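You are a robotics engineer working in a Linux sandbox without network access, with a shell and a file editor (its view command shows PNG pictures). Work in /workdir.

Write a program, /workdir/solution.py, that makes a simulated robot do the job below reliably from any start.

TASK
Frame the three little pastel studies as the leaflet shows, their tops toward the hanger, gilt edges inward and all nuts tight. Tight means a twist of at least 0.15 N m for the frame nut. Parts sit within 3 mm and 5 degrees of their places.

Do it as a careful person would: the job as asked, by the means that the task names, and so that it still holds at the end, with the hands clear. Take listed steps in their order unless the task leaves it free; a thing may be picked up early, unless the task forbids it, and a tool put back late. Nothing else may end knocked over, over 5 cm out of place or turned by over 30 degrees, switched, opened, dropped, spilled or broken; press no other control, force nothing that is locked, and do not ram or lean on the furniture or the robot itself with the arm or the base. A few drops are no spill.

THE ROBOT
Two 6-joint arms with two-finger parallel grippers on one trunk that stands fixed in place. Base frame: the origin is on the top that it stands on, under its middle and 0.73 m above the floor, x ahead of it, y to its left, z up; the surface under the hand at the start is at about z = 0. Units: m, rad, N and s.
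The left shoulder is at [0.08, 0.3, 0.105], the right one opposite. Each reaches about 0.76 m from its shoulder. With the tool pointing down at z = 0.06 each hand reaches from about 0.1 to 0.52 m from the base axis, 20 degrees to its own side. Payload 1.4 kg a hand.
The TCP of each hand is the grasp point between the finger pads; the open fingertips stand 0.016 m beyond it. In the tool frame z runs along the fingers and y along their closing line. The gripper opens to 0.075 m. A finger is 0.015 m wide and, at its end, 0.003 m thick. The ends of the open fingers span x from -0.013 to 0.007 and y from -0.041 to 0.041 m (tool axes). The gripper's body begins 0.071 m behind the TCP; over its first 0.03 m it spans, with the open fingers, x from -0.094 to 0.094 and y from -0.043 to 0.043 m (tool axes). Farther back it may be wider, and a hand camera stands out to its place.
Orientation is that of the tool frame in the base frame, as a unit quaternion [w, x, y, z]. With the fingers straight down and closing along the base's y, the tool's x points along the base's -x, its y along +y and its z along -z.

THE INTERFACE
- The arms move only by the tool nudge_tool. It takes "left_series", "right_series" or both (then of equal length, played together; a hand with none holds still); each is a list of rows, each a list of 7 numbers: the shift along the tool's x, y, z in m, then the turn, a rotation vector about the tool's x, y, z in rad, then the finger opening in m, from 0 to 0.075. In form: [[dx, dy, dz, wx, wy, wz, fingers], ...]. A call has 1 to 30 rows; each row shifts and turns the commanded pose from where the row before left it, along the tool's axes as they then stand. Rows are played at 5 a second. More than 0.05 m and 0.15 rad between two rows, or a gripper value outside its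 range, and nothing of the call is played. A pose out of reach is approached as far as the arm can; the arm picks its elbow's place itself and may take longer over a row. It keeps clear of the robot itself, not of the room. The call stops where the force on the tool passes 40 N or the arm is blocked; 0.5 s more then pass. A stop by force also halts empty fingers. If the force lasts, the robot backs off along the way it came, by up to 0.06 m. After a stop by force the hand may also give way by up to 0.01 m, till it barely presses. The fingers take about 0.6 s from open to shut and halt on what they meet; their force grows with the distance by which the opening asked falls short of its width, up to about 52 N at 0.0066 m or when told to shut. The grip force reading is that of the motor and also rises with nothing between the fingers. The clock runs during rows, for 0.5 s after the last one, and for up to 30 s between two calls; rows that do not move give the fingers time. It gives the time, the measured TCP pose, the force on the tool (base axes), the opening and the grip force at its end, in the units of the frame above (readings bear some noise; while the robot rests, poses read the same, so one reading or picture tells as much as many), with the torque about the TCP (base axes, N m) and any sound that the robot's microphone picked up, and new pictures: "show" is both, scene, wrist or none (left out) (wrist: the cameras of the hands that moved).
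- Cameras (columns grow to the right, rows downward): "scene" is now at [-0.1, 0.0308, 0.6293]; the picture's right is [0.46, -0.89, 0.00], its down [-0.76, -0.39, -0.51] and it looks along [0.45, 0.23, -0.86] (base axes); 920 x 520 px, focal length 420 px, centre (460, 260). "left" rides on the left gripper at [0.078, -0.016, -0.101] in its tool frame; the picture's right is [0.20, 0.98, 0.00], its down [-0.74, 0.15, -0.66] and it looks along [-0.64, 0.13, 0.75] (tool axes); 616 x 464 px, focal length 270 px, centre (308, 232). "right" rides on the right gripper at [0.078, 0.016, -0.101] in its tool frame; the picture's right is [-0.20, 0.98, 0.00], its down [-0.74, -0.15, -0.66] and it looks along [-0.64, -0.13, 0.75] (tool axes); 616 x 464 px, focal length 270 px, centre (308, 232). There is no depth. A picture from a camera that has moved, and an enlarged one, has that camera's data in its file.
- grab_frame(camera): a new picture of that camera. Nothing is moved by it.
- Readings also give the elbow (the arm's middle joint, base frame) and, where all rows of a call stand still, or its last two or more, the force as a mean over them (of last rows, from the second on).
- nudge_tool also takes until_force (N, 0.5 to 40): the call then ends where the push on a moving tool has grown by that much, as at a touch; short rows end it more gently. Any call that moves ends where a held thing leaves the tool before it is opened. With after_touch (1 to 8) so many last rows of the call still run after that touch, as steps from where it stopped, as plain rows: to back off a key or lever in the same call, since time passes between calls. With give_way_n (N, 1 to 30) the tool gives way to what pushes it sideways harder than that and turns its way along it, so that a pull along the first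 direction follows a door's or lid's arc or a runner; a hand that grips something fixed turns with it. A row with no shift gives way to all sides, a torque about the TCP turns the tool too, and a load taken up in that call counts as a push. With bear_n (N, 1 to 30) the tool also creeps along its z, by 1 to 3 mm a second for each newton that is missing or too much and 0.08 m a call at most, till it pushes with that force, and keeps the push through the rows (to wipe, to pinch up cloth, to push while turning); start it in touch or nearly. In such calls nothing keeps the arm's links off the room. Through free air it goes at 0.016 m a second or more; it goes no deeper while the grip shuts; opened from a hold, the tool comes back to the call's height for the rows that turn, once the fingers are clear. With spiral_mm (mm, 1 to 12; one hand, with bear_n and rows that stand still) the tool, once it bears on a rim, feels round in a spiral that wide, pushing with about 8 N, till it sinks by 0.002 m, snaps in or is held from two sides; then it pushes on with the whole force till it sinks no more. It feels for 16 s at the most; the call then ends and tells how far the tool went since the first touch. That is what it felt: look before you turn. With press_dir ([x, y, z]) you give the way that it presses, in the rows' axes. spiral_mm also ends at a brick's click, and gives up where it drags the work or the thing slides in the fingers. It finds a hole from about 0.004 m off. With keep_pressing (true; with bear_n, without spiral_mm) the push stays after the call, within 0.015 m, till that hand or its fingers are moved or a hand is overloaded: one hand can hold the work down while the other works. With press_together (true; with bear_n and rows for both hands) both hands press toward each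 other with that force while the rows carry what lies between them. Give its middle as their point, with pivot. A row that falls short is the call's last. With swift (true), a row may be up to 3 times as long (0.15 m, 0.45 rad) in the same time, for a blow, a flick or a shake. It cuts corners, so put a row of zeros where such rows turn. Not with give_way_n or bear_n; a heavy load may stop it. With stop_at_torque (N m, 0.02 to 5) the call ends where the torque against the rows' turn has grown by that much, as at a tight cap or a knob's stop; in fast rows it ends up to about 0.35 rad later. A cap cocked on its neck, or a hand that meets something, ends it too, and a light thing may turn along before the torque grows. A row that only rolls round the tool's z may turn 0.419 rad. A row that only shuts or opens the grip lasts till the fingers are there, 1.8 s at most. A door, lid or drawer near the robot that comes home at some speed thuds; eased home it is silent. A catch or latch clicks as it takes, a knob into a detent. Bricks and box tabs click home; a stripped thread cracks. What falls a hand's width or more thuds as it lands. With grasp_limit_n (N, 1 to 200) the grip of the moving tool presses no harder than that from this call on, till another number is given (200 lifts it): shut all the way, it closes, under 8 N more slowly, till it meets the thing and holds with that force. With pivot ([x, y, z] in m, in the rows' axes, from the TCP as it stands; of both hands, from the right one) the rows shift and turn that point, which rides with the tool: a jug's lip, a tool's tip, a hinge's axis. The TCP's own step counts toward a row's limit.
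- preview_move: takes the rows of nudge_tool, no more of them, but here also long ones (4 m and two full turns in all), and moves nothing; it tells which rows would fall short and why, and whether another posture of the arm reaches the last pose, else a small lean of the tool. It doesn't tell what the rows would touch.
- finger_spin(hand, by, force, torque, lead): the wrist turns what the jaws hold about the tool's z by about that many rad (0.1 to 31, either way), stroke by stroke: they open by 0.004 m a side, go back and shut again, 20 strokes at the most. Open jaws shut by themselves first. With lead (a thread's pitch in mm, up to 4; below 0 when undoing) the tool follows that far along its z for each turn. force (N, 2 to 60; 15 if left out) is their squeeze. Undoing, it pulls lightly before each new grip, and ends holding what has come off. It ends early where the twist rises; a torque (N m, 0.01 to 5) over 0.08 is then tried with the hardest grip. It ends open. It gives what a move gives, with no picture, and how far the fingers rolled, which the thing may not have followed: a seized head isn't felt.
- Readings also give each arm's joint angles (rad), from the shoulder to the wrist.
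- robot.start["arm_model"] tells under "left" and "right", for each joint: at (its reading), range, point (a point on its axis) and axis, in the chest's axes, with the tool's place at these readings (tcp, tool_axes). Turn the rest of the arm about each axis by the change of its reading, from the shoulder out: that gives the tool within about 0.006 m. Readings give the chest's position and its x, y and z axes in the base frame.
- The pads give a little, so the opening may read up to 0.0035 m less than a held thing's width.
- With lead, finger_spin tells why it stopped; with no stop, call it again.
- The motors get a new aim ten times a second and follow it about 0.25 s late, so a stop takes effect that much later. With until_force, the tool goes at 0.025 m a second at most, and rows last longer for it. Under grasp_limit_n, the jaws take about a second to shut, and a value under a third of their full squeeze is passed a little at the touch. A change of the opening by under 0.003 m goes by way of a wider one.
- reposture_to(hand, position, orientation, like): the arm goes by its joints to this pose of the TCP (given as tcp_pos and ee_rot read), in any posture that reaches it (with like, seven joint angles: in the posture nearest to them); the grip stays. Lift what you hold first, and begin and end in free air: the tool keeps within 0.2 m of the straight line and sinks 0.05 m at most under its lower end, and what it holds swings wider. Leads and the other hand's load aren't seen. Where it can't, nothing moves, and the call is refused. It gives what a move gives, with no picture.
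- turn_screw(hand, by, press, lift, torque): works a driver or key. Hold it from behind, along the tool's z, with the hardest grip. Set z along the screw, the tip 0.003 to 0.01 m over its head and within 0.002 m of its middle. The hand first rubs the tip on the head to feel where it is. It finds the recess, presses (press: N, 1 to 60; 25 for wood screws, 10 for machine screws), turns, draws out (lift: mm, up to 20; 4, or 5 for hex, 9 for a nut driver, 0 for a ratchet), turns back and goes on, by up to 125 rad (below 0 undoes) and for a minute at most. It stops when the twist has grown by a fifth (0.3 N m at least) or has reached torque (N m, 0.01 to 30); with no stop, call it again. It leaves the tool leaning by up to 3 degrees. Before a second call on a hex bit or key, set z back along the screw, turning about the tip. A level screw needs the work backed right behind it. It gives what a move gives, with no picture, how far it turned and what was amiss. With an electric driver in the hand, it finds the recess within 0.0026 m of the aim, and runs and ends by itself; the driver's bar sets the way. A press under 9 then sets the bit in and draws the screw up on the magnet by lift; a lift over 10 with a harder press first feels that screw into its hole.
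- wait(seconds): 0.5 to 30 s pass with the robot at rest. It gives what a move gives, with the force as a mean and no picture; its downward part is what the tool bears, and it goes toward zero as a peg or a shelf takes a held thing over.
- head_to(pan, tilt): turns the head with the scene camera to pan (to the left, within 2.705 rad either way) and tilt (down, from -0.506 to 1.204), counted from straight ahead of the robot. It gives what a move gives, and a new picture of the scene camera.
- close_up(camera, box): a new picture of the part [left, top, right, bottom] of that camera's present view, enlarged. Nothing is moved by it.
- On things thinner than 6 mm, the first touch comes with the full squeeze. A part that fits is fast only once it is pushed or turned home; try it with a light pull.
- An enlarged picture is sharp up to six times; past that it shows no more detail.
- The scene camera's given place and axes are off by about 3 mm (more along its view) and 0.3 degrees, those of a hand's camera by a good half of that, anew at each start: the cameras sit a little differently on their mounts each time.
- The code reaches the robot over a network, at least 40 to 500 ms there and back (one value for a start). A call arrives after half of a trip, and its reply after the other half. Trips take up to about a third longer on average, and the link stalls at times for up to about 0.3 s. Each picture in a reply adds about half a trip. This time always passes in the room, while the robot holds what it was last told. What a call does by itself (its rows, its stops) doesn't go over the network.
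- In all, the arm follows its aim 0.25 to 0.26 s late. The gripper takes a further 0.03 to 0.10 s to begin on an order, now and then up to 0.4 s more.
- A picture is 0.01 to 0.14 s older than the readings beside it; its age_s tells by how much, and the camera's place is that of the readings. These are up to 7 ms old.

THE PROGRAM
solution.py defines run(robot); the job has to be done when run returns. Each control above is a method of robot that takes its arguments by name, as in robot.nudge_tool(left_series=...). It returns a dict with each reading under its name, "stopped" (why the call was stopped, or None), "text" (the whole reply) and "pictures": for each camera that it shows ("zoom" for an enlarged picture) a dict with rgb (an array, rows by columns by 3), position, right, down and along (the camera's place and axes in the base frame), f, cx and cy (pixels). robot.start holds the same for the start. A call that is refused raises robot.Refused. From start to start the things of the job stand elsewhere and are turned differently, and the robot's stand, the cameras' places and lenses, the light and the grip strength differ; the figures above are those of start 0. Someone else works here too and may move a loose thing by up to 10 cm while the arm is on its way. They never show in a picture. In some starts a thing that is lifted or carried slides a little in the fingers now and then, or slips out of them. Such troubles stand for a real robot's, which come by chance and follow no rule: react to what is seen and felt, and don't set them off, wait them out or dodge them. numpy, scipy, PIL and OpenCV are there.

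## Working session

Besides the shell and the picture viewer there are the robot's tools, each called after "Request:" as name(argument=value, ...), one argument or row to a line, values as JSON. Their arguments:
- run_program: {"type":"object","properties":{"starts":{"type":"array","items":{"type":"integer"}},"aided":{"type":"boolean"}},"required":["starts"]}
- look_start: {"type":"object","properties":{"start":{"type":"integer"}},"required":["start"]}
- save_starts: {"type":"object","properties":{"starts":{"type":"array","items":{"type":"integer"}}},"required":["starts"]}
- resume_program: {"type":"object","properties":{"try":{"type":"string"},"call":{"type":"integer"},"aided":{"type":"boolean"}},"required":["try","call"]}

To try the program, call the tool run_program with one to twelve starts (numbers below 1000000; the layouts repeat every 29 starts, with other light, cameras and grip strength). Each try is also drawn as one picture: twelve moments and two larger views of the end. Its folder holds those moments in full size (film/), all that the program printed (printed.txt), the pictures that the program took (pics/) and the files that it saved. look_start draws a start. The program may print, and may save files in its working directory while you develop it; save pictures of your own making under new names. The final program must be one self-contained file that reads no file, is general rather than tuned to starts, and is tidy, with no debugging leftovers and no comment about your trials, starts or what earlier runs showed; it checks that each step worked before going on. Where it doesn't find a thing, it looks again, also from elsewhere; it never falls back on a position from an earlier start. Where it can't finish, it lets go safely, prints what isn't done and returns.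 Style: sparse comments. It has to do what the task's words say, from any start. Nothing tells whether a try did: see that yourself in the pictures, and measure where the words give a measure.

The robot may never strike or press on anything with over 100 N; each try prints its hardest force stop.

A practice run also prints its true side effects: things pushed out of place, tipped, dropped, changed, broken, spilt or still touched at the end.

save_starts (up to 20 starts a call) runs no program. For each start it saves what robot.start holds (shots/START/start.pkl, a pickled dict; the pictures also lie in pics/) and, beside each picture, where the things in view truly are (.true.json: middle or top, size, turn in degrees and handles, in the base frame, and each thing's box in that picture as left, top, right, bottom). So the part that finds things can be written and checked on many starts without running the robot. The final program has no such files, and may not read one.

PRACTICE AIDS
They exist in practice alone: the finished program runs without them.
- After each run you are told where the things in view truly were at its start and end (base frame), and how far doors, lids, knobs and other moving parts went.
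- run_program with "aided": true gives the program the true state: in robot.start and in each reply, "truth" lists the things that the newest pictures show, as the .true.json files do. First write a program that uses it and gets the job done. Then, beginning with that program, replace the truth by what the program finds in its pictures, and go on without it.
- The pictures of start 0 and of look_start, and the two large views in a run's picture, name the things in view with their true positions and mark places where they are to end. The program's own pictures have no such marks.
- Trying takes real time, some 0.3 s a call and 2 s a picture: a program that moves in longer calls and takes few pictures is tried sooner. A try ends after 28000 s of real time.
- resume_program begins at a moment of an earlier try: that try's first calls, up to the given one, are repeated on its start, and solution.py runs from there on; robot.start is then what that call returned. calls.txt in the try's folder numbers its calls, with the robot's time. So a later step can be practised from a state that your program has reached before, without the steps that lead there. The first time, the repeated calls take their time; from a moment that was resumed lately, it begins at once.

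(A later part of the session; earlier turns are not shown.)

```bash
cd /workdir; cat src/j_job.py
```

```text
# ---------------------------------------------------------------- the job

SLIDE = np.diag([1.5 * MM, 0.4 * MM, 1 * MM, 0.3 * DEG, 4 * DEG, 0.3 * DEG]) ** 2
SAG = np.diag([0, 0, 4 * MM, 0, 0, 0]) ** 2
TWIST, NUT_RUN, PITCH = 0.22, 5 * MM, 0.8 * MM
SEARCH = np.array([[x, y, 0] for x, y in ((0, 0), (0, 0), (0, 0), (1, 0), (-1, 0), (0, 1), (0, -1), (0, 0))]) * MM


class Job:
    def __init__(self, robot):
        self.bench = Bench(robot)
        self.hand, self.plan, self.slots = self.bench.hand, Planner(self.bench), make_slots()
        self.hold = self.origin = None

    def travel(self, goal, opening=None):
        hand = self.hand
        hand.trim = np.zeros(6)
        wide = hand.width if self.bench.held else max(hand.width, opening or 0)
        path = self.plan.route(hand.calibration.joints(goal), wide)
        steps = [15 * MM] + [(22 if self.bench.held else 35) * MM] * (len(path) - 2) + [10 * MM]
        hand.must(path, opening, step=steps, still=3)

    def warm_up(self):
        """A few looks from safely high up, to learn the arm's errors."""
        hand = self.hand
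        for yaw, pitch, reach in ((0, 0, 0.3), (-80, 0, 0.27), (0, 25, 0.45), (80, 0, 0.35)):
            spot = np.r_[hand.chain.foot[:2] + reach * np.array([0.97, -0.24]), 0.125]
            q = hand.calibration.joints(frame(spin(2, yaw * DEG) @ spin(1, -pitch * DEG) @ DOWN, spot))
            hand.must([q], still=3)
            self.bench.look()

    def reach_for(self, part, grip, load):
        """Brings the open fingers round part, which rides on load or is it."""
        bench, hand = self.bench, self.hand
        opening = self.plan.opening_for(bench.relief(part), part.pose @ grip.taken, part.shape)
        if not opening:
            raise Trouble(f'no room for the fingers at the {part.name}')
        self.travel(part.pose @ grip.taken @ BACK_OFF, opening)
        bench.study(load, loose(5 * MM, 4 * DEG) if load.askew else lying(2 * MM, 1 * DEG))
        if bench.agreement(load)[0] < 0.55:
            raise Trouble(f'the {part.name} is not where it was')
        goal = part.pose @ grip.taken
        if part.shape is GLAZING:
            hand.settle(goal @ BACK_OFF, PAD[None], 1.5 * MM, 0, 4)
            hand.go(between(hand.pose, goal), step=8 * MM)
            hand.settle(goal, PAD[None], 1.5 * MM, 0, 3)
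        else:
            hand.go(between(hand.pose, raised(goal, 4 * MM)), step=10 * MM)
            hand.settle(goal, PAD[None], 1.2 * MM, 4 * MM, 5)
        log('around', part.name, fd(gap(goal, hand.pose)))

    def scoop(self, sheet, grip):
        """Lifts the glazing's edge on the lower finger till it lies along the fingers."""
        hand = self.hand
        angle = 0.6 * norm(turn_of(grip.taken[:3, :3] @ grip.held[:3, :3].T))
        goal = sheet.pose @ tipped(grip.held, angle, REST.size[1] / 2) @ grip.held
        hand.go(between(hand.pose, raised(goal, 8 * MM)), step=6 * MM)
        hand.settle(goal, PAD[None], 3 * MM, 0, 3)
        log('scooped', fd(gap(goal, hand.pose))); truth('glaz')

    def take(self, part, grip, load=None):
        """Shuts the fingers on part; load is what then comes along."""
        bench, hand, load = self.bench, self.hand, load or part
        self.reach_for(part, grip, load)
        if part.shape is GLAZING:
            self.scoop(part, grip)
        hand.grip(0)
        log('grip', part.name, hand.width, fd(gap(part.pose @ grip.held, hand.pose)))
        if abs(hand.width - girth(part.shape) + 1 * MM) > 4 * MM:
            raise Trouble(f'missed the {part.name}')
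        if part.shape is GLAZING:
            part.pose = hand.pose @ inv(grip.held)
        elif part is load:
            bench.study(part, lying(1.5 * MM, 1 * DEG, 0.2 * MM, 0.1 * DEG))
        self.origin, load.askew = load.pose, False
        load.attach(hand.body)
        bench.held, self.hold = load, load.local

    def let_go(self, part, spare=7 * MM):
        """Opens the fingers and draws them out."""
        bench, hand = self.bench, self.hand
        if bench.held:
            bench.held.attach(None)
            bench.held = None
        hand.grip(girth(part.shape) + spare)
        away = hand.pose @ BACK_OFF
        if part.shape is GLAZING:
            # Sinking on the way out lowers the sheet's edge with the wedge of the lower finger.
            away = raised(swung(away, 3 * DEG * unit(np.cross(UP, away[:3, 2])), away[:3, 3]), -7 * MM)
        hand.go(between(hand.pose, away), step=12 * MM)

    def slide(self, load, part, grip, end):
        """Holds part and leads load over the mat to end."""
        bench, hand = self.bench, self.hand
        self.take(part, grip, load)
        load.attach(None)
        bench.held = None
        hold = inv(part.pose) @ hand.pose
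        last = np.inf
        for _ in range(10):
            load.pose = flat(*load.pose[:2, 3], MAT, yaw_of(load.pose))
            left = gap(load.pose, end)
            way = norm(left[:2]) + abs(left[5]) * load.shape.size[0] / 2
            log('sliding', load.name, fmt(load.pose), 'left', fd(left), hand.force, hand.torque, hand.width)
            if way < (5 if load is bench.back else 12) * MM or way > last - 1 * MM:
                break
            last = way
            leg = moved(load.pose, left * min(1, (0.05 if load is bench.back else 0.15) / way))
            before, aims = hand.pose, [M @ inv(load.pose) @ hand.pose for M in between(load.pose, leg)]
            hand.go([raised(M, (part.pose @ hold)[2, 3] - M[2, 3]) for M in aims], step=8 * MM)
            load.pose = hand.pose @ inv(before) @ load.pose
            load.pose = flat(*load.pose[:2, 3], MAT, yaw_of(load.pose))
            bench.study(load, lying(3 * MM, 3 * DEG))
            if bench.agreement(load)[0] < 0.55 or abs(hand.width - girth(part.shape)) > 5 * MM:
                raise Trouble(f'the {load.name} did not follow')
        self.let_go(part)
        bench.study(load, lying(2 * MM, 1.5 * DEG))

    def rake(self, nut, hook, stroke):
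        """Draws a nut over the mat with the shut fingers laid over its far edge."""
        bench, hand = self.bench, self.hand
        self.travel(raised(hook, 20 * MM), 0)
        offset = hook[:3, 3] - nut.pose[:3, 3]
        for rise in (10 * MM, 0):
            bench.study(nut, lying(2 * MM, 1 * DEG))
            if nut.support < 0.55:
                raise Trouble('the nut is not where it was')
            hook = frame(hook[:3, :3], nut.pose[:3, 3] + offset)
            hand.settle(raised(hook, 5 * MM), PAD[None], 2 * MM, rise, 7)
        log('over nut', fd(gap(hook, hand.pose)), hand.force)
        hand.go([raised(hook, -9 * MM)], step=3 * MM)
        log('on nut', fd(gap(hook, hand.pose)), hand.force)
        before = hand.pose[:3, 3]
        hand.go(raised(between(hook, moved(hook, stroke)), -9 * MM), step=4 * MM)
        log('raked', fd(gap(moved(hook, stroke), hand.pose)), hand.force)
        nut.pose = moved(nut.pose, (hand.pose[:3, 3] - before) * [1, 1, 0])
        hand.trim = np.zeros(6)
        hand.go([raised(hand.pose, 35 * MM)], step=6 * MM, still=2)
        bench.study(nut, lying(6 * MM, 1 * DEG))
        log('nut', fmt(nut.pose), nut.support); truth('nut')
        if nut.support < 0.55:
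            raise Trouble('the nut did not follow')

    def inspect(self, slot):
        """Measures the held part against the back with both cameras; the part may have slid in the fingers."""
        bench, part, back = self.bench, self.bench.held, self.bench.back
        spots = np.vstack([carry(part.pose, part.shape.corners), carry(back.pose @ slot.poses[0], part.shape.corners)])
        views = [bench.wrist_view(), bench.zoom(spots)]
        part.local = self.hold
        support, _ = bench.look({back: lying(2 * MM, 0.7 * DEG), part: loose(0.4 * MM, 0.25 * DEG)}, views)
        if support < 0.65:
            raise Trouble('lost sight of the frame')
        if part.support < 0.85:
            kept, agreed, part.local = part.local, part.support, self.hold
            before = views[0].project(carry(part.pose, part.shape.corners))
            bench.refit(part, in_axes(self.hand.pose, SLIDE) + SAG, views, 20 * MM)
            pixels = norm(views[0].project(carry(part.pose, part.shape.corners)) - before).max()
            log('slip?', fd(gap(self.hold, part.local)), agreed, part.support, pixels)
            if part.support > agreed + 0.05 and pixels > 2.5:
                self.hold = part.local
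            else:
                part.local, part.support = kept, agreed
        if part.support < 0.6:
            raise Trouble(f'lost sight of the {part.name} in the hand')

    def hand_for(self, place, height=0.0):
        """The hand's pose that has the held part that high over the pose place on the back."""
        return raised(self.bench.back.pose @ place, height) @ inv(self.bench.held.local)

    def offsets(self, place, height=0.0):
        """How far the held part's marks are from there."""
        part = self.bench.held
        marks = marks_of(part.shape)
        return carry(part.pose, marks) - carry(raised(self.bench.back.pose @ place, height), marks)

    def line_up(self, slot, place, height, tolerance):
        """From a little higher, brings the held part to that height over place."""
        hand, part = self.hand, self.bench.held
        for attempt in range(3):
            hand.settle(self.hand_for(place, height), carry(part.local, marks_of(part.shape)), tolerance,
                        0 if attempt else 4 * MM, 5)
            before = self.offsets(place, height)
            if attempt and norm(surprise[:, :2]).max() < 1.5 * MM and norm(before[:, :2]).max() < 1.5 * tolerance:
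                return
            self.inspect(slot)
            miss = self.offsets(place, height)
            surprise = miss - before
            log('lined up', mm(miss))
            if norm(miss[:, :2]).max() < tolerance and np.abs(miss[:, 2]).max() < 2 * MM:
                return

    def seat_study(self, slot, place):
        bench, hand, part = self.bench, self.hand, self.bench.held
        inward = np.sign(place[:3, 2] * [1, 1, 0])
        start = moved(place, -2 * MM * inward)
        self.line_up(slot, start, slot.entry + 3 * MM, 0.8 * MM)
        hand.go([self.hand_for(start, -1.5 * MM)], step=2 * MM)
        log('down', fd(gap(bench.back.pose @ place, part.pose)), hand.force)
        for push in (2.0, 3.5, 5.0):
            hand.go([self.hand_for(moved(place, push * MM * inward), -1.5 * MM)], step=1.5 * MM)
            reached = (inv(bench.back.pose) @ part.pose)[:3, 3] - place[:3, 3]
            log('slid', fd(gap(bench.back.pose @ place, part.pose)), hand.force)
            if (reached * inward)[:2].min() > 0.3 * MM:
                break

    def touch_down(self, slot, place, shift, height, tolerance):
        """Lowers the held part, that far off place, onto its guides; returns how high over their tips it then is."""
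        entry, aim = slot.entry, moved(place, shift)
        self.line_up(slot, aim, entry + height, tolerance)
        for depth in (8 * MM, 12 * MM):
            self.hand.go([self.hand_for(aim, entry - depth)], step=2.5 * MM)
            heights = self.offsets(place, entry)[:, 2]
            log('   read', mm(self.offsets(place, entry)))
            if heights.max() < -5 * MM and height < 5 * MM or heights.mean() > -1.5 * MM:
                break
        if slot.shape is NUT and heights.max() > -4 * MM and height < 5 * MM:
            self.shake_down(aim, entry - 7 * MM, entry - 9 * MM, 2.5 * MM)
            log('   swayed', mm(self.offsets(place, entry)))
        self.inspect(slot)
        log('   seen', mm(self.offsets(place, entry)))
        truth(slot.name)
        return self.offsets(place, entry)[:, 2].max()

    def lift_off(self, camera, error):
        """Lifts the held part off a guide's tip, which has told how much farther from camera it is than was thought."""
        hand, part = self.hand, self.bench.held
        sight = unit(part.pose[:3, 3] - camera[:3, 3])
        part.pose = moved(part.pose, sight / max(-sight[2], 0.4) * error)
        self.hold, hand.trim = part.local, np.zeros(6)
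        hand.go([raised(hand.pose, 8 * MM)], step=4 * MM)

    def engage(self, slot, place):
        """Lowers the held part till its holes have taken the guides."""
        bench, hand = self.bench, self.hand
        if slot.shape is NUT:
            # Only the hand's camera sees a nut; set down beside its bore, it feels the height of the stud.
            top = self.touch_down(slot, place, 5 * MM * (inv(bench.back.pose) @ hand.pose)[:3, 1], 8 * MM, 1.5 * MM)
            if top < -8 * MM:
                raise Trouble('the nut is not over its stud')
            self.lift_off(hand.pose @ hand.lens, top)
        for shift in SEARCH:
            top = self.touch_down(slot, place, shift, 3 * MM, (0.8 if slot.shape is NUT else 0.6) * MM)
            if top < -3.3 * MM:
                return
            self.lift_off(hand.pose @ hand.lens if slot.shape is NUT else bench.head.pose,
                          0.7 * np.clip(top + 0.5 * MM, -3 * MM, 3 * MM))
        raise Trouble(f'the {slot.name} does not go on')

    def shake_down(self, place, start, end, width):
        """Lowers the held part while swaying it to and fro across its guides."""
        heights = np.maximum(np.linspace(start, 3 * end - 2 * start, len(SWAY)), end)
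        self.hand.go([self.hand_for(moved(place, width * way), z) for way, z in zip(SWAY, heights)], step=4 * MM)

    def thread(self, slot, place):
        hand = self.hand
        self.engage(slot, place)
        hand.trim = np.zeros(6)
        if slot.shape is NUT:
            return
        ledge = slot.ledge
        for width in (2.5, 3.5, 2.5, 4.5) if ledge > 12 * MM else ():
            hand.settle(self.hand_for(place, ledge + 3 * MM), PAD[None], 1 * MM, 0, 2)
            self.shake_down(place, ledge + 2 * MM, ledge - 7 * MM, width * MM)
            log('   ledge read', mm(self.offsets(place, ledge)))
            self.inspect(slot)
            log('   ledge seen', mm(self.offsets(place, ledge)))
            if self.offsets(place, ledge)[:, 2].max() < -2.5 * MM:
                break
        else:
            if ledge > 12 * MM:
                return
        for _ in range(4):
            height = self.offsets(place)[:, 2].mean()
            if height < 1.5 * MM:
                break
            self.shake_down(place, height, max(height - 14 * MM, -4 * MM), (2.5 if ledge < 12 * MM else 1) * MM)
            log('down', mm(self.offsets(place)), hand.force)

    def check_seat(self, slot, part, nominal):
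        """Measures a part that was let go on its guides; returns how far its marks are from their places."""
        bench, marks = self.bench, marks_of(part.shape)
        part.attach(bench.back)
        guesses, part.local = [part.local], nominal
        views = [bench.wrist_view(), bench.zoom(carry(bench.back.pose, BACK.corners))]
        bench.look({bench.back: lying(2 * MM, 1 * DEG), part: loose(0.7 * MM, 0.3 * DEG)}, views)
        best = part.support + 0.03 * (part.shape is not STUDY), part.local
        if part.shape is STUDY:
            guesses, doubt = [nominal], loose(1.5 * MM, 2 * DEG)
        else:
            guesses += [hanging(nominal, marks, np.array(heights))
                        for heights in itertools.product((0, max(slot.ledge, 4 * MM)), repeat=len(marks))]
            doubt = in_axes(part.pose, np.diag([0.6 * MM, 0.6 * MM, 3 * MM, 1.5 * DEG, 1.5 * DEG, 0.3 * DEG]) ** 2)
        for part.local in guesses:
            bench.refit(part, doubt, views, 6 * MM)
            log('      guess', mm(carry(part.local, marks)[:, 2] - nominal[2, 3]), '%.2f %d' % (part.support, part.seen))
            if part.support > best[0] or part.shape is STUDY:
                best = part.support, part.local
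        part.support, part.local = best
        log('SEATED?', slot.name, mm(carry(part.local, marks) - carry(nominal, marks)), '%.2f %d' % (part.support, part.seen))
        truth(part.name)
        if part.support < 0.6:
            raise Trouble(f'lost sight of the {part.name}')
        return carry(part.local, marks) - carry(nominal, marks)

    def press_home(self, part, hole):
        """Rubs a part to and fro with shut fingers, near a hole that hangs on its guide."""
        bench, hand = self.bench, self.hand
        spot = hole - np.sign(hole) * [min(45 * MM, abs(hole[0])), 0, 0] + part.shape.size * UP
        poke = self.plan.poke(carry(part.pose, spot), part)
        if poke is None:
            raise Trouble(f'no way to press on the {part.name}')
        self.travel(raised(poke, 14 * MM), 0)
        bench.look()
        hand.settle(raised(poke, 3 * MM), PAD[None], 1.5 * MM, 4 * MM, 4)
        strokes = SWAY * [14 * MM, min(14 * MM, part.shape.size[1] / 2), 0] @ part.pose[:3, :3].T
        hand.go([moved(raised(poke, -7 * MM), stroke) for stroke in strokes], step=5 * MM)
        hand.go([raised(poke, 25 * MM)], step=10 * MM, still=1)

    def place(self, slot, part, grip, place):
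        bench, hand = self.bench, self.hand
        self.take(part, grip)
        hand.go([raised(hand.pose, 12 * MM)], step=8 * MM)
        self.travel(self.hand_for(place, slot.entry + (16 if part.shape is NUT else 12) * MM))
        if part.shape is GLAZING:
            bench.study(part, loose(3 * MM, 1.2 * DEG))
            self.hold = part.local
        self.inspect(slot)
        (self.seat_study if part.shape is STUDY else self.thread)(slot, place)
        self.let_go(part)
        nominal = min(slot.poses, key=lambda M: norm(gap(M, place)))
        highest = {STUDY: 1.6, NUT: 9}.get(part.shape, 2.2) * MM
        for _ in range(5):
            miss = self.check_seat(slot, part, nominal)
            if miss[:, 2].max() < highest and norm(miss[:, :2]).max() < 2.2 * MM:
                slot.part, part.seated = part, True
                part.local = flat(*part.local[:2, 3], nominal[2, 3] + NUT_RUN * (part.shape is NUT), yaw_of(part.local))
            if slot.part or part.shape in (STUDY, NUT):
                return
            self.press_home(part, part.shape.holes[miss[:, 2].argmax()])

    def tighten(self, slot, way):
        """Turns the nut down stroke by stroke along way, till it holds against TWIST at the very start of one."""
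        bench, hand, nut = self.bench, self.hand, slot.part
        self.travel(way[0] @ BACK_OFF, NUT_OPENING)
        first, snug = slot.turns, False
        for count in range(60):
            if count % 5 == 0:
                bench.study(bench.back, lying(2 * MM, 1.5 * DEG))
                if bench.agreement(bench.back)[0] < 0.55:
                    raise Trouble('lost sight of the frame')
                way[:, :2, 3] = (bench.back.pose @ slot.poses[0])[:2, 3]
                hand.go(between(hand.pose, raised(way[0], 2 * MM)), step=10 * MM)
                hand.settle(raised(way[0], 2 * MM), PAD[None], 1.2 * MM, 0, 3)
                hand.trim = np.zeros(6)
            hand.grip(0)
            if abs(hand.width - girth(NUT) + 1 * MM) > 3.5 * MM:
                slot.part, nut.seated = None, False
                raise Trouble('the nut is not on its stud')
            free = not snug and slot.turns < 5
            stop = hand.play([hand.calibration.joints(M) for M in (way[:0:-2][::-1] if free else way[1:])],
                             step=(8 if snug else 35) * MM, stop_at_torque=TWIST, swift=free)
            reached = int(np.argmin([norm(gap(M, hand.pose)[3:]) for M in way]))
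            log('stroke', count, reached, stop, hand.torque, hand.force, fd(gap(way[reached], hand.pose)), fmt(bench.back.pose))
            hand.grip(NUT_OPENING)
            if stop and 'torque' not in stop:
                raise Trouble(f'the arm stopped: {stop}')
            slot.turns += (STROKE[0] - STROKE[reached]) / (2 * np.pi)
            nut.local = raised(slot.poses[0], max(NUT_RUN - slot.turns * PITCH, 0))
            slot.tight, snug = bool(stop) and snug and reached < 4, bool(stop)
            if slot.tight or slot.turns > first + 12:
                break
            hand.go(raised(way[:reached + 1:3][::-1], 2 * MM), still=1, swift=True)
        hand.go(between(hand.pose, hand.pose @ BACK_OFF), step=12 * MM)
        if slot.tight and slot.turns * PITCH < 0.8 * NUT_RUN:
            slot.tight = self.check_seat(slot, nut, slot.poses[0])[0, 2] < 2.5 * MM
        log('TIGHT', slot.tight, slot.turns)
        if not slot.tight:
            raise Trouble('the nut does not get tight')
        nut.local = slot.poses[0]

    def fetch(self, slots):
        """Brings nearer a part for one of the slots that is hard to take up; tells whether it did."""
        bench, plan = self.bench, self.plan
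        distance = lambda part: norm(part.pose[:3, 3] - self.hand.chain.foot)
        for part in sorted(bench.spare(), key=distance):
            mine = [slot for slot in slots if slot.name == part.name]
            if not mine or part.shape is GLAZING or plan.takeable(part).costs.min(initial=np.inf) < 2.5:
                continue
            way = plan.fetching(part, mine)
            if way:
                log('PLAN fetch', part.name, fmt(part.pose), fmt(way[2]), fmt(way[1].taken))
                self.slide(part, *way)
                return True
            way = plan.raking(part) if part.shape is NUT and distance(part) > 0.48 else None
            if way:
                log('PLAN rake', fmt(part.pose), fmt(way[0]), mm(way[1]))
                self.rake(part, *way)
                return True
        return False

    def next_step(self):
        """Fills or tightens one of the slots that are due, or else makes that possible."""
        bench, plan = self.bench, self.plan
        slots = [slot for slot in self.slots if not slot.done]
        due = [slot for slot in slots if slot.stage == slots[0].stage and (slot.shape is not NUT or plan.stroke(slot) is not None)]
        for slot in due:
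            if slot.part:
                log('PLAN tighten', fmt(slot.poses[0]), len(plan.stroke(slot)))
                return self.tighten(slot, plan.stroke(slot))
        ways = [(way, slot, part) for slot in due for part in bench.spare() if part.name == slot.name
                for way in [plan.placing(slot, part)] if way]
        best = min(ways, key=lambda w: w[0][0], default=None)
        if (not best or best[0][0] > 3) and self.fetch(due):
            return
        if best:
            (cost, grip, place), slot, part = best
            log('PLAN place', slot.name, cost, fmt(grip.taken), fmt(place))
            return self.place(slot, part, grip, place)
        handles = [b for b in bench.parts if b.seated and b.shape in (LONG_SPACER, LONG_MOULDING, SHORT_MOULDING)]
        way = plan.shifting(slots, handles) if handles else None
        if not way:
            raise Trouble(f'no way to bring the {slots[0].name} to its place')
        log('PLAN shift', fmt(bench.back.pose), fmt(way[2]), way[0].name, fmt(way[0].local), fmt(way[1].taken))
        self.slide(bench.back, *way)

    def put_back(self, part):
        """Returns the held part to where it was taken from."""
        hand, goal = self.hand, self.origin @ inv(part.local)
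        hand.go([raised(hand.pose, 12 * MM)], step=6 * MM)
        self.travel(raised(goal, 12 * MM))
        hand.settle(goal, PAD[None], 2 * MM, 10 * MM, 7)
        self.let_go(part)

    def withdraw(self):
        """Empties the hand without dropping anything and takes the arm out of the way."""
        bench, hand, part = self.bench, self.hand, self.bench.held
        hand.rebase()
        if part and hand.width > 1 * MM:
            with contextlib.suppress(Trouble):
                self.put_back(part)
        if bench.held:
            part.attach(None)
            part.local, bench.held = part.local if hand.width > 1 * MM else None, None
        if hand.opening < 1 * MM < hand.width:
            hand.play([], hand.width + 10 * MM, still=1)
        hand.play([self.plan.lifted(hand.q, hand.pose[2, 3] + 30 * MM)], step=10 * MM)
        hand.play([self.plan.lifted(q, 0.16) for q in (hand.q, bench.parking)], still=3)

    def work(self):
        bench, setbacks = self.bench, 0
        bench.first_survey()
        self.warm_up()
        for _ in range(90):
            if all(slot.done for slot in self.slots):
                return
            try:
                if setbacks:
                    self.withdraw()
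                    bench.survey_again()
                for stray in bench.strays([bench.zoom(bench.corners())]):
                    raise Trouble(f'the {stray.name} has moved')
                self.next_step()
                step_done(self)
                setbacks = 0
            except Trouble as trouble:
                print('Setback:', trouble)
                setback(self, trouble)
                setbacks += 1
                if setbacks > 6:
                    raise
            self.plan.whim = 0.01 + 0.3 * setbacks


def run(robot):
    job = Job(robot)
    try:
        job.work()
    except (Trouble, robot.Refused) as trouble:
        print('Giving up:', trouble)
    job.withdraw()
    left = [slot.name if slot.part is None else 'tightening a nut' for slot in job.slots if not slot.done]
    print('Not done: ' + ', '.join(left) if left else 'The studies are framed and all four nuts are tight.')
```

```bash
cd /workdir; cat src/g_hand.py src/h_bench.py
```

```text
# ---------------------------------------------------------------- knowing and moving the hand

class Trouble(Exception):
    pass


def gaps(A, B):
    """gap for arrays of poses that differ little."""
    R = B[..., :3, :3] @ np.swapaxes(A[..., :3, :3], -1, -2)
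    skew = (R - np.swapaxes(R, -1, -2))[..., [2, 0, 1], [1, 2, 0]] / 2
    return np.concatenate([B[..., :3, 3] - A[..., :3, 3], skew], -1)


class Calibration:
    """Learns where the hand truly is from its camera: joint offsets, a shift, and the camera's seat."""
    SIGMA = np.r_[np.array([1, 1.5, 1.5, 3.5, 3, 3]) * DEG, [20 * MM] * 3, [1.5 * MM] * 3, [0.2 * DEG] * 3]
    PLAY = np.array([0.3, 0.6, 1.3, 0.9, 0.5, 0.7]) * DEG

    def __init__(self, chain, q):
        self.chain, self.x = chain, np.zeros(15)
        self.looks, self.miss, self.shyness = [], np.zeros(6), 4 * MM
        self.learn(q, chain.pose(q), loose(2.5 * MM, 30 * DEG))

    def model(self, x, q):
        M = self.chain.pose(q + x[:6])
        M[..., :3, 3] += x[6:9]
        return M @ frame(turn(x[12:]), x[9:12])

    def slopes(self, q):
        M = self.model(self.x, q)
        return np.stack([gaps(M, self.model(self.x + step, q)) for step in np.eye(15) * 1e-5], -1) / 1e-5

    def learn(self, q, pose, cov):
        self.looks.append((q, pose, np.linalg.inv(cov + loose(0.6 * MM, 0.15 * DEG))))
        qs, poses, weights = (np.array(column) for column in zip(*self.looks))
        crowd = np.exp(-norm(qs[:, None] - qs) ** 2 / 0.01).sum(1)
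        for _ in range(4):
            J, miss = self.slopes(qs), gaps(self.model(self.x, qs), poses)
            surprise = np.einsum('ni,nij,nj->n', miss, weights, miss)
            W = weights / (crowd * np.sqrt(1 + surprise / 12))[:, None, None]
            self.cov = np.linalg.inv(np.einsum('nia,nij,njb->ab', J, W, J, optimize=True) + np.diag(self.SIGMA ** -2))
            self.x = self.x + self.cov @ (np.einsum('nia,nij,nj->a', J, W, miss, optimize=True) - self.x / self.SIGMA ** 2)
        self.miss = gap(self.model(self.x, q), pose)
        self.miss *= min(1, 6 * MM / max(norm(self.miss[:3]), 1e-9))

    def near_miss(self, q):
        """What the model missed at the last look, as far as it still holds at q."""
        return self.miss * np.exp(-norm(q - self.looks[-1][0]) ** 2 / 0.5)

    def pose(self, q):
        return moved(self.model(self.x, q), self.near_miss(q))

    def offsets(self, q):
        """By how much the true joint angles differ from those read."""
        return self.chain.joints(self.model(self.x, q))[0] - q

    def doubt(self, q):
        J = self.slopes(q)
        return 2 * J @ self.cov @ J.T + J[:, :6] * self.PLAY ** 2 @ J[:, :6].T + loose(1.2 * MM, 0.3 * DEG)

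    def solve(self, M):
        M = M @ inv(frame(turn(self.x[12:]), self.x[9:12]))
        M[..., :3, 3] -= self.x[6:9]
        q, stretch = self.chain.joints(M)
        return q - self.x[:6], np.minimum(stretch, self.chain.stretch(q - self.x[:6]))

    def joints(self, M):
        return self.solve(moved(M, -self.near_miss(self.solve(M)[0])))[0]

    def ease(self, M):
        """For poses M: 1 well within reach, 0 at its limit, below 0 beyond."""
        q, stretch = self.solve(M)
        room = np.minimum(self.chain.room(q), self.chain.room(q + self.x[:6]))
        limits = (room - 2.5 * DEG) / (12 * DEG), (stretch - 4 * MM) / (25 * MM), self.elbow_room(q) / (20 * MM)
        return np.minimum(np.min(limits, 0), 1)

    def elbow_room(self, q):
        return self.chain.elbow_room(q + self.x[:6]) - self.shyness


class Hand:
    """The left arm. Its poses are true ones; q are joint angles as the motors read them."""

    def __init__(self, robot):
        self.robot, self.chain = robot, Chain(robot.start)
        self.note(robot.start)
        self.rebase()
        self.body, self.opening = Body(None, self.command, 'hand'), 75 * MM
        self.calibration = Calibration(self.chain, self.q)
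        self.lens = inv(self.body.pose) @ camera_pose(robot.start['pictures']['left'])

    @property
    def pose(self):
        return self.body.pose

    def note(self, reply):
        read = self.chain.pose(np.array(reply['left_joint angles'])[JOINTS])
        read[:3, 3] = reply['left_tcp_pos']
        self.q = self.chain.joints(read)[0]
        self.width, self.force = reply['left_grip_width'], np.array(reply['left_force'])
        self.torque = np.array(reply['left_ft_torque'])

    def update(self, reply):
        self.note(reply)
        self.body.pose = self.calibration.pose(self.q)
        return reply

    def play(self, path, opening=None, step=35 * MM, still=0, **options):
        """Commands the joint angles of path one after the other; returns why it stopped, if it did."""
        if opening is not None:
            self.opening = float(np.clip(opening, 0, 75 * MM))
        aims, angle = [self.aim], 0.4 if options.get('swift') else 0.125
        for q, step in zip(path, np.broadcast_to(step, len(path))):
            q = self.chain.within(q)
            line = np.linspace(aims[-1], q, 9)
            d = gaps(self.chain.pose(line[:-1]), self.chain.pose(line[1:]))
            count = int(8 * max(norm(d[:, :3]).max() / step, norm(d[:, 3:]).max() / min(angle, 40 * angle * step))) + 1
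            # The joints' offsets follow a change of posture only slowly.
            count = max(count, min(int(np.abs(np.diff(self.calibration.offsets(line), axis=0)).max() * 8 / DEG), 25))
            aims += list(np.linspace(aims[-1], q, count + 1)[1:])
        aims += aims[-1:] * still
        for k in range(1, len(aims), 30):
            rows = []
            for self.aim in aims[k:k + 30]:
                M = inv(self.command) @ self.chain.pose(self.aim)
                row = np.r_[M[:3, 3], turn_of(M[:3, :3]), self.opening].round(4)
                self.command = self.command @ frame(turn(row[3:6]), row[:3])
                rows.append(row.tolist())
            reply = self.update(self.robot.nudge_tool(left_series=rows, **options))
            if reply['stopped'] or 'out of reach' in reply['text']:
                self.rebase()
                self.calibration.shyness += 4 * MM * ("robot's body" in reply['text'])
                return reply['stopped'] or 'out of reach'

    def rebase(self):
        self.aim, self.command, self.trim = self.q, self.chain.pose(self.q), np.zeros(6)

    def must(self, path, opening=None, **options):
        stop = self.play(path, opening, **options)
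        if stop:
            raise Trouble(f'the arm stopped: {stop}')

    def go(self, poses, opening=None, **options):
        self.must([self.calibration.joints(M) + self.trim for M in poses], opening, **options)

    def grip(self, opening, **options):
        self.must([], opening, still=1, **options)

    def settle(self, goal, marks, tolerance, rise=0.0, calls=9):
        """Sinks by rise onto goal in short steps, trimming the aim till the points marks (in the hand) are there."""
        for k in range(calls):
            left = max(rise - (k + 1) * 2 * MM, 0)
            q = self.calibration.joints(raised(goal, left))
            self.must([q + self.trim], step=10 * MM)
            self.trim = np.clip(self.trim + 0.6 * (q - self.q), -3 * DEG, 3 * DEG)
            miss = carry(self.pose, marks) - carry(goal, marks)
            if not left and norm(miss[:, :2]).max() < tolerance and np.abs(miss[:, 2]).max() < tolerance + 1 * MM:
                break
        return norm(miss[:, :2]).max()

    def lumps(self):
        """What of the arm may stand in a camera's way."""
        q = self.q + self.calibration.x[:6]
        centres = self.chain.points(q)
        centres = np.vstack([centres, centres[3] - 0.08 * (spin(2, -q[0]) @ spin(1, q[1:4].sum()))[:, 0]])
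        ball = np.vstack([np.eye(3), -np.eye(3), unit(np.array(list(itertools.product(both(1), repeat=3)), float))])
        links = [Solid(np.vstack([a + ra * ball, b + rb * ball])) for a, b, ra, rb in
                 zip(centres, centres[1:], (0.05, 0.065, 0.05, 0.04), (0.065, 0.05, 0.05, 0.04))]
        return [(self.body, fingers(self.width) + [PALM, LENS, STRUT, WRIST], 6 * MM), (Body(None, np.eye(4)), links, 0.01)]
# ---------------------------------------------------------------- keeping track of the table

KIT = [(BACK, '')] + [(shape, '') for shape in (LONG_SPACER, LONG_MOULDING, SHORT_MOULDING, SHORT_SPACER) for _ in range(2)]
KIT += [(STUDY, name) for name in PAINTINGS] + [(GLAZING, '')] + [(NUT, '')] * 4
HEAD_VIEWS = [(0.25, 0.85), (0.1, 0.75), (0.45, 0.95)]
SWAY = np.array([[0, 0, 0], [1, 0, 0], [-1, 0, 0], [0, 1, 0], [0, -1, 0], [0.7, 0.7, 0], [-0.7, -0.7, 0],
                 [0.7, -0.7, 0], [-0.7, 0.7, 0], [0, 0, 0]])
WHITE_SPOTS = np.array([[x, y, BOARD] for x in (-108, -37, 37, 108) for y in range(-50, 51, 10)]) * MM


class Bench:
    """Where everything is, as the head's and the hand's camera tell."""

    def __init__(self, robot):
        self.robot, self.hand = robot, Hand(robot)
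        self.parts = [Body(shape, None, name) for shape, name in KIT]
        self.back, self.leaflet, self.rest = self.parts[0], Body(LEAFLET, None), Body(REST, None)
        self.head = self.wide = self.white = self.held = self.area = None
        self.parking = np.r_[-1.0, self.hand.q[1:]]

    def known(self, without=()):
        return [b for b in self.parts + [self.leaflet, self.rest] if b.local is not None and b not in without]

    def spare(self):
        return [b for b in self.parts[1:] if not b.seated]

    def corners(self):
        return np.vstack([carry(b.pose, b.shape.corners) for b in self.parts])

    def agreement(self, body):
        return agreement([b for b in self.known() if b.rides(body)])

    def relief(self, *without):
        return Relief([b for b in self.known() if not any(b.rides(w) for w in without if w)], self.hand.chain.foot)

    def turn_head(self, pan, tilt):
        picture = self.robot.head_to(pan=pan, tilt=tilt)['pictures']['scene']
        self.head = Body(None, camera_pose(picture), 'head')
        self.wide = View(picture, self.head)

    def zoom(self, X, margin=12 * MM):
        """An enlarged picture of the points X by the head's camera."""
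        uv = self.wide.project(np.vstack([X + margin * d for d in np.vstack([np.eye(3), -np.eye(3)])]))
        size = np.array(self.wide.rgb.shape[1::-1])
        half = size / 2 * np.clip((np.ptp(uv, axis=0) / size).max(), 1 / 6, 1)
        centre = np.clip((uv.min(0) + uv.max(0)) / 2, half, size - half)
        reply = self.robot.close_up(camera='scene', box=[int(v) for v in np.r_[centre - half, centre + half]])
        return View(reply['pictures']['zoom'], self.head, blockers=self.hand.lumps())

    def wrist_view(self, picture=None):
        picture = picture or self.robot.grab_frame(camera='left')['pictures']['left']
        hand = self.hand
        return View(picture, hand.body, hand.lens, [(hand.body, fingers(hand.width) + [PALM], 2 * MM)])

    def tiles(self):
        (near, far), sides = TABLE
        cuts = np.linspace(near + 0.04, far - 0.02, 4)
        return [self.zoom(np.array([[x, y * 0.85, 0.02] for x in ends for y in sides])) for ends in zip(cuts, cuts[1:])]

    def find(self, views, wanted, rises=()):
        """Searches the whole table for the bodies wanted, also that much higher up; returns those that it doesn't find."""
        for b in wanted:
            b.parent = b.local = None
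        overhead = Overhead(views, [b for b in [self.leaflet] if b.local is not None])
        for (shape, name), group in itertools.groupby(wanted, lambda b: (b.shape, b.name)):
            group = list(group)
            if shape is STUDY and self.white is None:
                continue
            heights = [MAT + REST.size[2] * (shape is GLAZING)] + [MAT + rise for rise in rises]
            for trial in search(overhead, group[0], self.known([self.rest]), heights, self.white, 6 + 2 * len(group)):
                foreign = self.area is not None and self.inside(trial.pose[:3, 3]) < -0.1
                if group and not foreign and all(overlap(trial, b) < 0.3 for b in self.known([self.rest])):
                    body = group.pop(0)
                    body.askew = trial.askew or abs(trial.pose[2, 3] - heights[0]) > 2.5 * MM
                    body.pose = trial.pose
            if shape is BACK and not group:
                self.white = colour_at(views, carry(self.back.pose, WHITE_SPOTS), [])
        return [b for b in wanted if b.local is None]

    def strays(self, views):
        """The loose things that the views don't show where they are thought to be."""
        things = [b for b in [self.back] + self.spare() if b.local is not None]
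        before = [b.local for b in things]
        fit(views, self.known([self.leaflet]), self.known(), {b: lying(1.5 * MM, 0.7 * DEG) for b in things}, 4 * MM)
        for b, local in zip(things, before):
            b.local = local
        return [b for b in things for support, seen in [self.agreement(b)] if support < 0.5 and seen > 0.1 * b.shape.weight.sum()]

    def survey_again(self):
        """With the arm out of the way, searches for whatever is lost or has moved."""
        for attempt, (pan, tilt) in enumerate(HEAD_VIEWS[:1] + HEAD_VIEWS[::-1]):
            if attempt:
                self.turn_head(pan, tilt)
            views = self.tiles()
            if attempt:
                fit(views, self.known([self.leaflet]), self.known(), {self.head: loose(4 * MM, 0.35 * DEG)}, 12 * MM, 1000)
            strays = self.strays(views)
            if self.back in strays:
                whole = Body(merged(self.back, [b for b in self.parts if b.seated]), None)
                found = search(Overhead(views, [self.leaflet]), whole, [self.leaflet], [MAT])
                self.back.pose = flat(*found[0].pose[:2, 3], MAT, yaw_of(found[0].pose)) if found else self.back.pose
                strays = self.strays(views)
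            lost = [b for b in self.spare() if b in strays or b.local is None]
            missing = self.find(views, lost, np.array([10, 20, 33, 47]) * MM) + [self.back] * (self.back in strays)
            for b in lost:
                if b.local is not None and not b.askew:
                    b.local[2, 3] = MAT + REST.size[2] * (b.shape is GLAZING)
                    self.refit(b, lying(3 * MM, 1 * DEG), views, 5 * MM)
            if not missing:
                return
        raise Trouble('not found: ' + ', '.join(b.name for b in missing))

    def first_survey(self):
        start_q, start_view = self.hand.q, self.wrist_view(self.robot.start['pictures']['left'])
        self.hand.play([self.parking])
        for pan, tilt in HEAD_VIEWS:
            self.turn_head(pan, tilt)
            views = self.tiles()
            missing = self.find([self.wide], [self.leaflet]) + self.find(views, self.parts)
            if not missing:
                break
        else:
            raise Trouble('not found: ' + ', '.join(b.name for b in missing))
        for b in self.parts:
            b.local[2, 3], b.askew = MAT + REST.size[2] * (b.shape is GLAZING), False
        priors = {b: lying(6 * MM, 2 * DEG) for b in self.parts}
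        fit(views, self.parts, self.known(), {self.head: loose(4 * MM, 0.35 * DEG), **priors}, 5 * MM)
        fit([self.wide], [self.leaflet], [self.leaflet], {self.leaflet: lying(6 * MM, 1 * DEG)}, 12 * MM, 200)
        self.rest.pose = raised(next(b for b in self.parts if b.shape is GLAZING).pose, -REST.size[2])
        self.refit(self.rest, lying(4 * MM, 1.5 * DEG), views, 8 * MM)
        self.mark_area()
        q, self.hand.q = self.hand.q, start_q
        self.look(views=[start_view])
        self.hand.q = q
        self.hand.body.pose = self.hand.calibration.pose(q)

    def mark_area(self):
        """The parts were laid out within a rectangle that is square to the leaflet; there is mat all over it."""
        axes = about_z(yaw_of(self.leaflet.pose))[:2, :2]
        corners = self.corners()[:, :2] @ axes
        self.area = axes, corners.min(0), corners.max(0)

    def inside(self, X):
        """How far the points X are within that rectangle."""
        axes, low, high = self.area
        return np.minimum(X[..., :2] @ axes - low, high - X[..., :2] @ axes).min(-1)

    def look(self, free=None, views=None):
        """Fits the hand, and the bodies in free {body: covariance}, to views; the first is by the hand's camera."""
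        hand, free = self.hand, free or {}
        views = views or [self.wrist_view()]
        parts = self.known([self.leaflet])
        still = [b for b in parts if not b.rides(hand.body)]
        doubt = hand.calibration.doubt(hand.q)
        reach = min(3.5 * np.sqrt(doubt[:3, :3].trace() / 3 + doubt[3:, 3:].trace() * 0.003), 35 * MM)
        for way in SWAY:  # a lone nut is found only from nearby
            hand.body.pose = hand.calibration.pose(hand.q)
            hand.body.pose = moved(hand.pose, views[0].pose[:3, :3] @ way * 9 * MM)
            cov = fit(views[:1], still, self.known(), {hand.body: doubt}, reach, int(reach / MM) ** 2 * 6)
            support, seen = agreement(still)
            if support > 0.75 or seen > 70:
                break
        if free:
            doubt = 25 * cov + loose(1 * MM, 0.3 * DEG)
            spread = max(np.sqrt(c[0, 0] + c[5, 5] * b.shape.size[0] ** 2 / 4) for b, c in free.items())
            reach = np.clip(2.5 * spread, 4 * MM, 30 * MM)
            cov = fit(views, parts, self.known(), {hand.body: doubt, **free}, reach, int(reach / MM) ** 2 * 10)
        support, seen = agreement(still)
        if support > 0.65 and seen > 25:
            hand.calibration.learn(hand.q, hand.pose, cov[:6, :6])
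        hand.body.pose = hand.calibration.pose(hand.q)
        return support, cov

    def refit(self, body, doubt, views, reach):
        fit(views, [body], self.known(), {body: doubt}, reach, int(reach / MM) ** 2 * 10)

    def study(self, body, doubt):
        """Fits body to pictures by both cameras."""
        return self.look({body: doubt}, [self.wrist_view(), self.zoom(carry(body.pose, body.shape.corners))])
```

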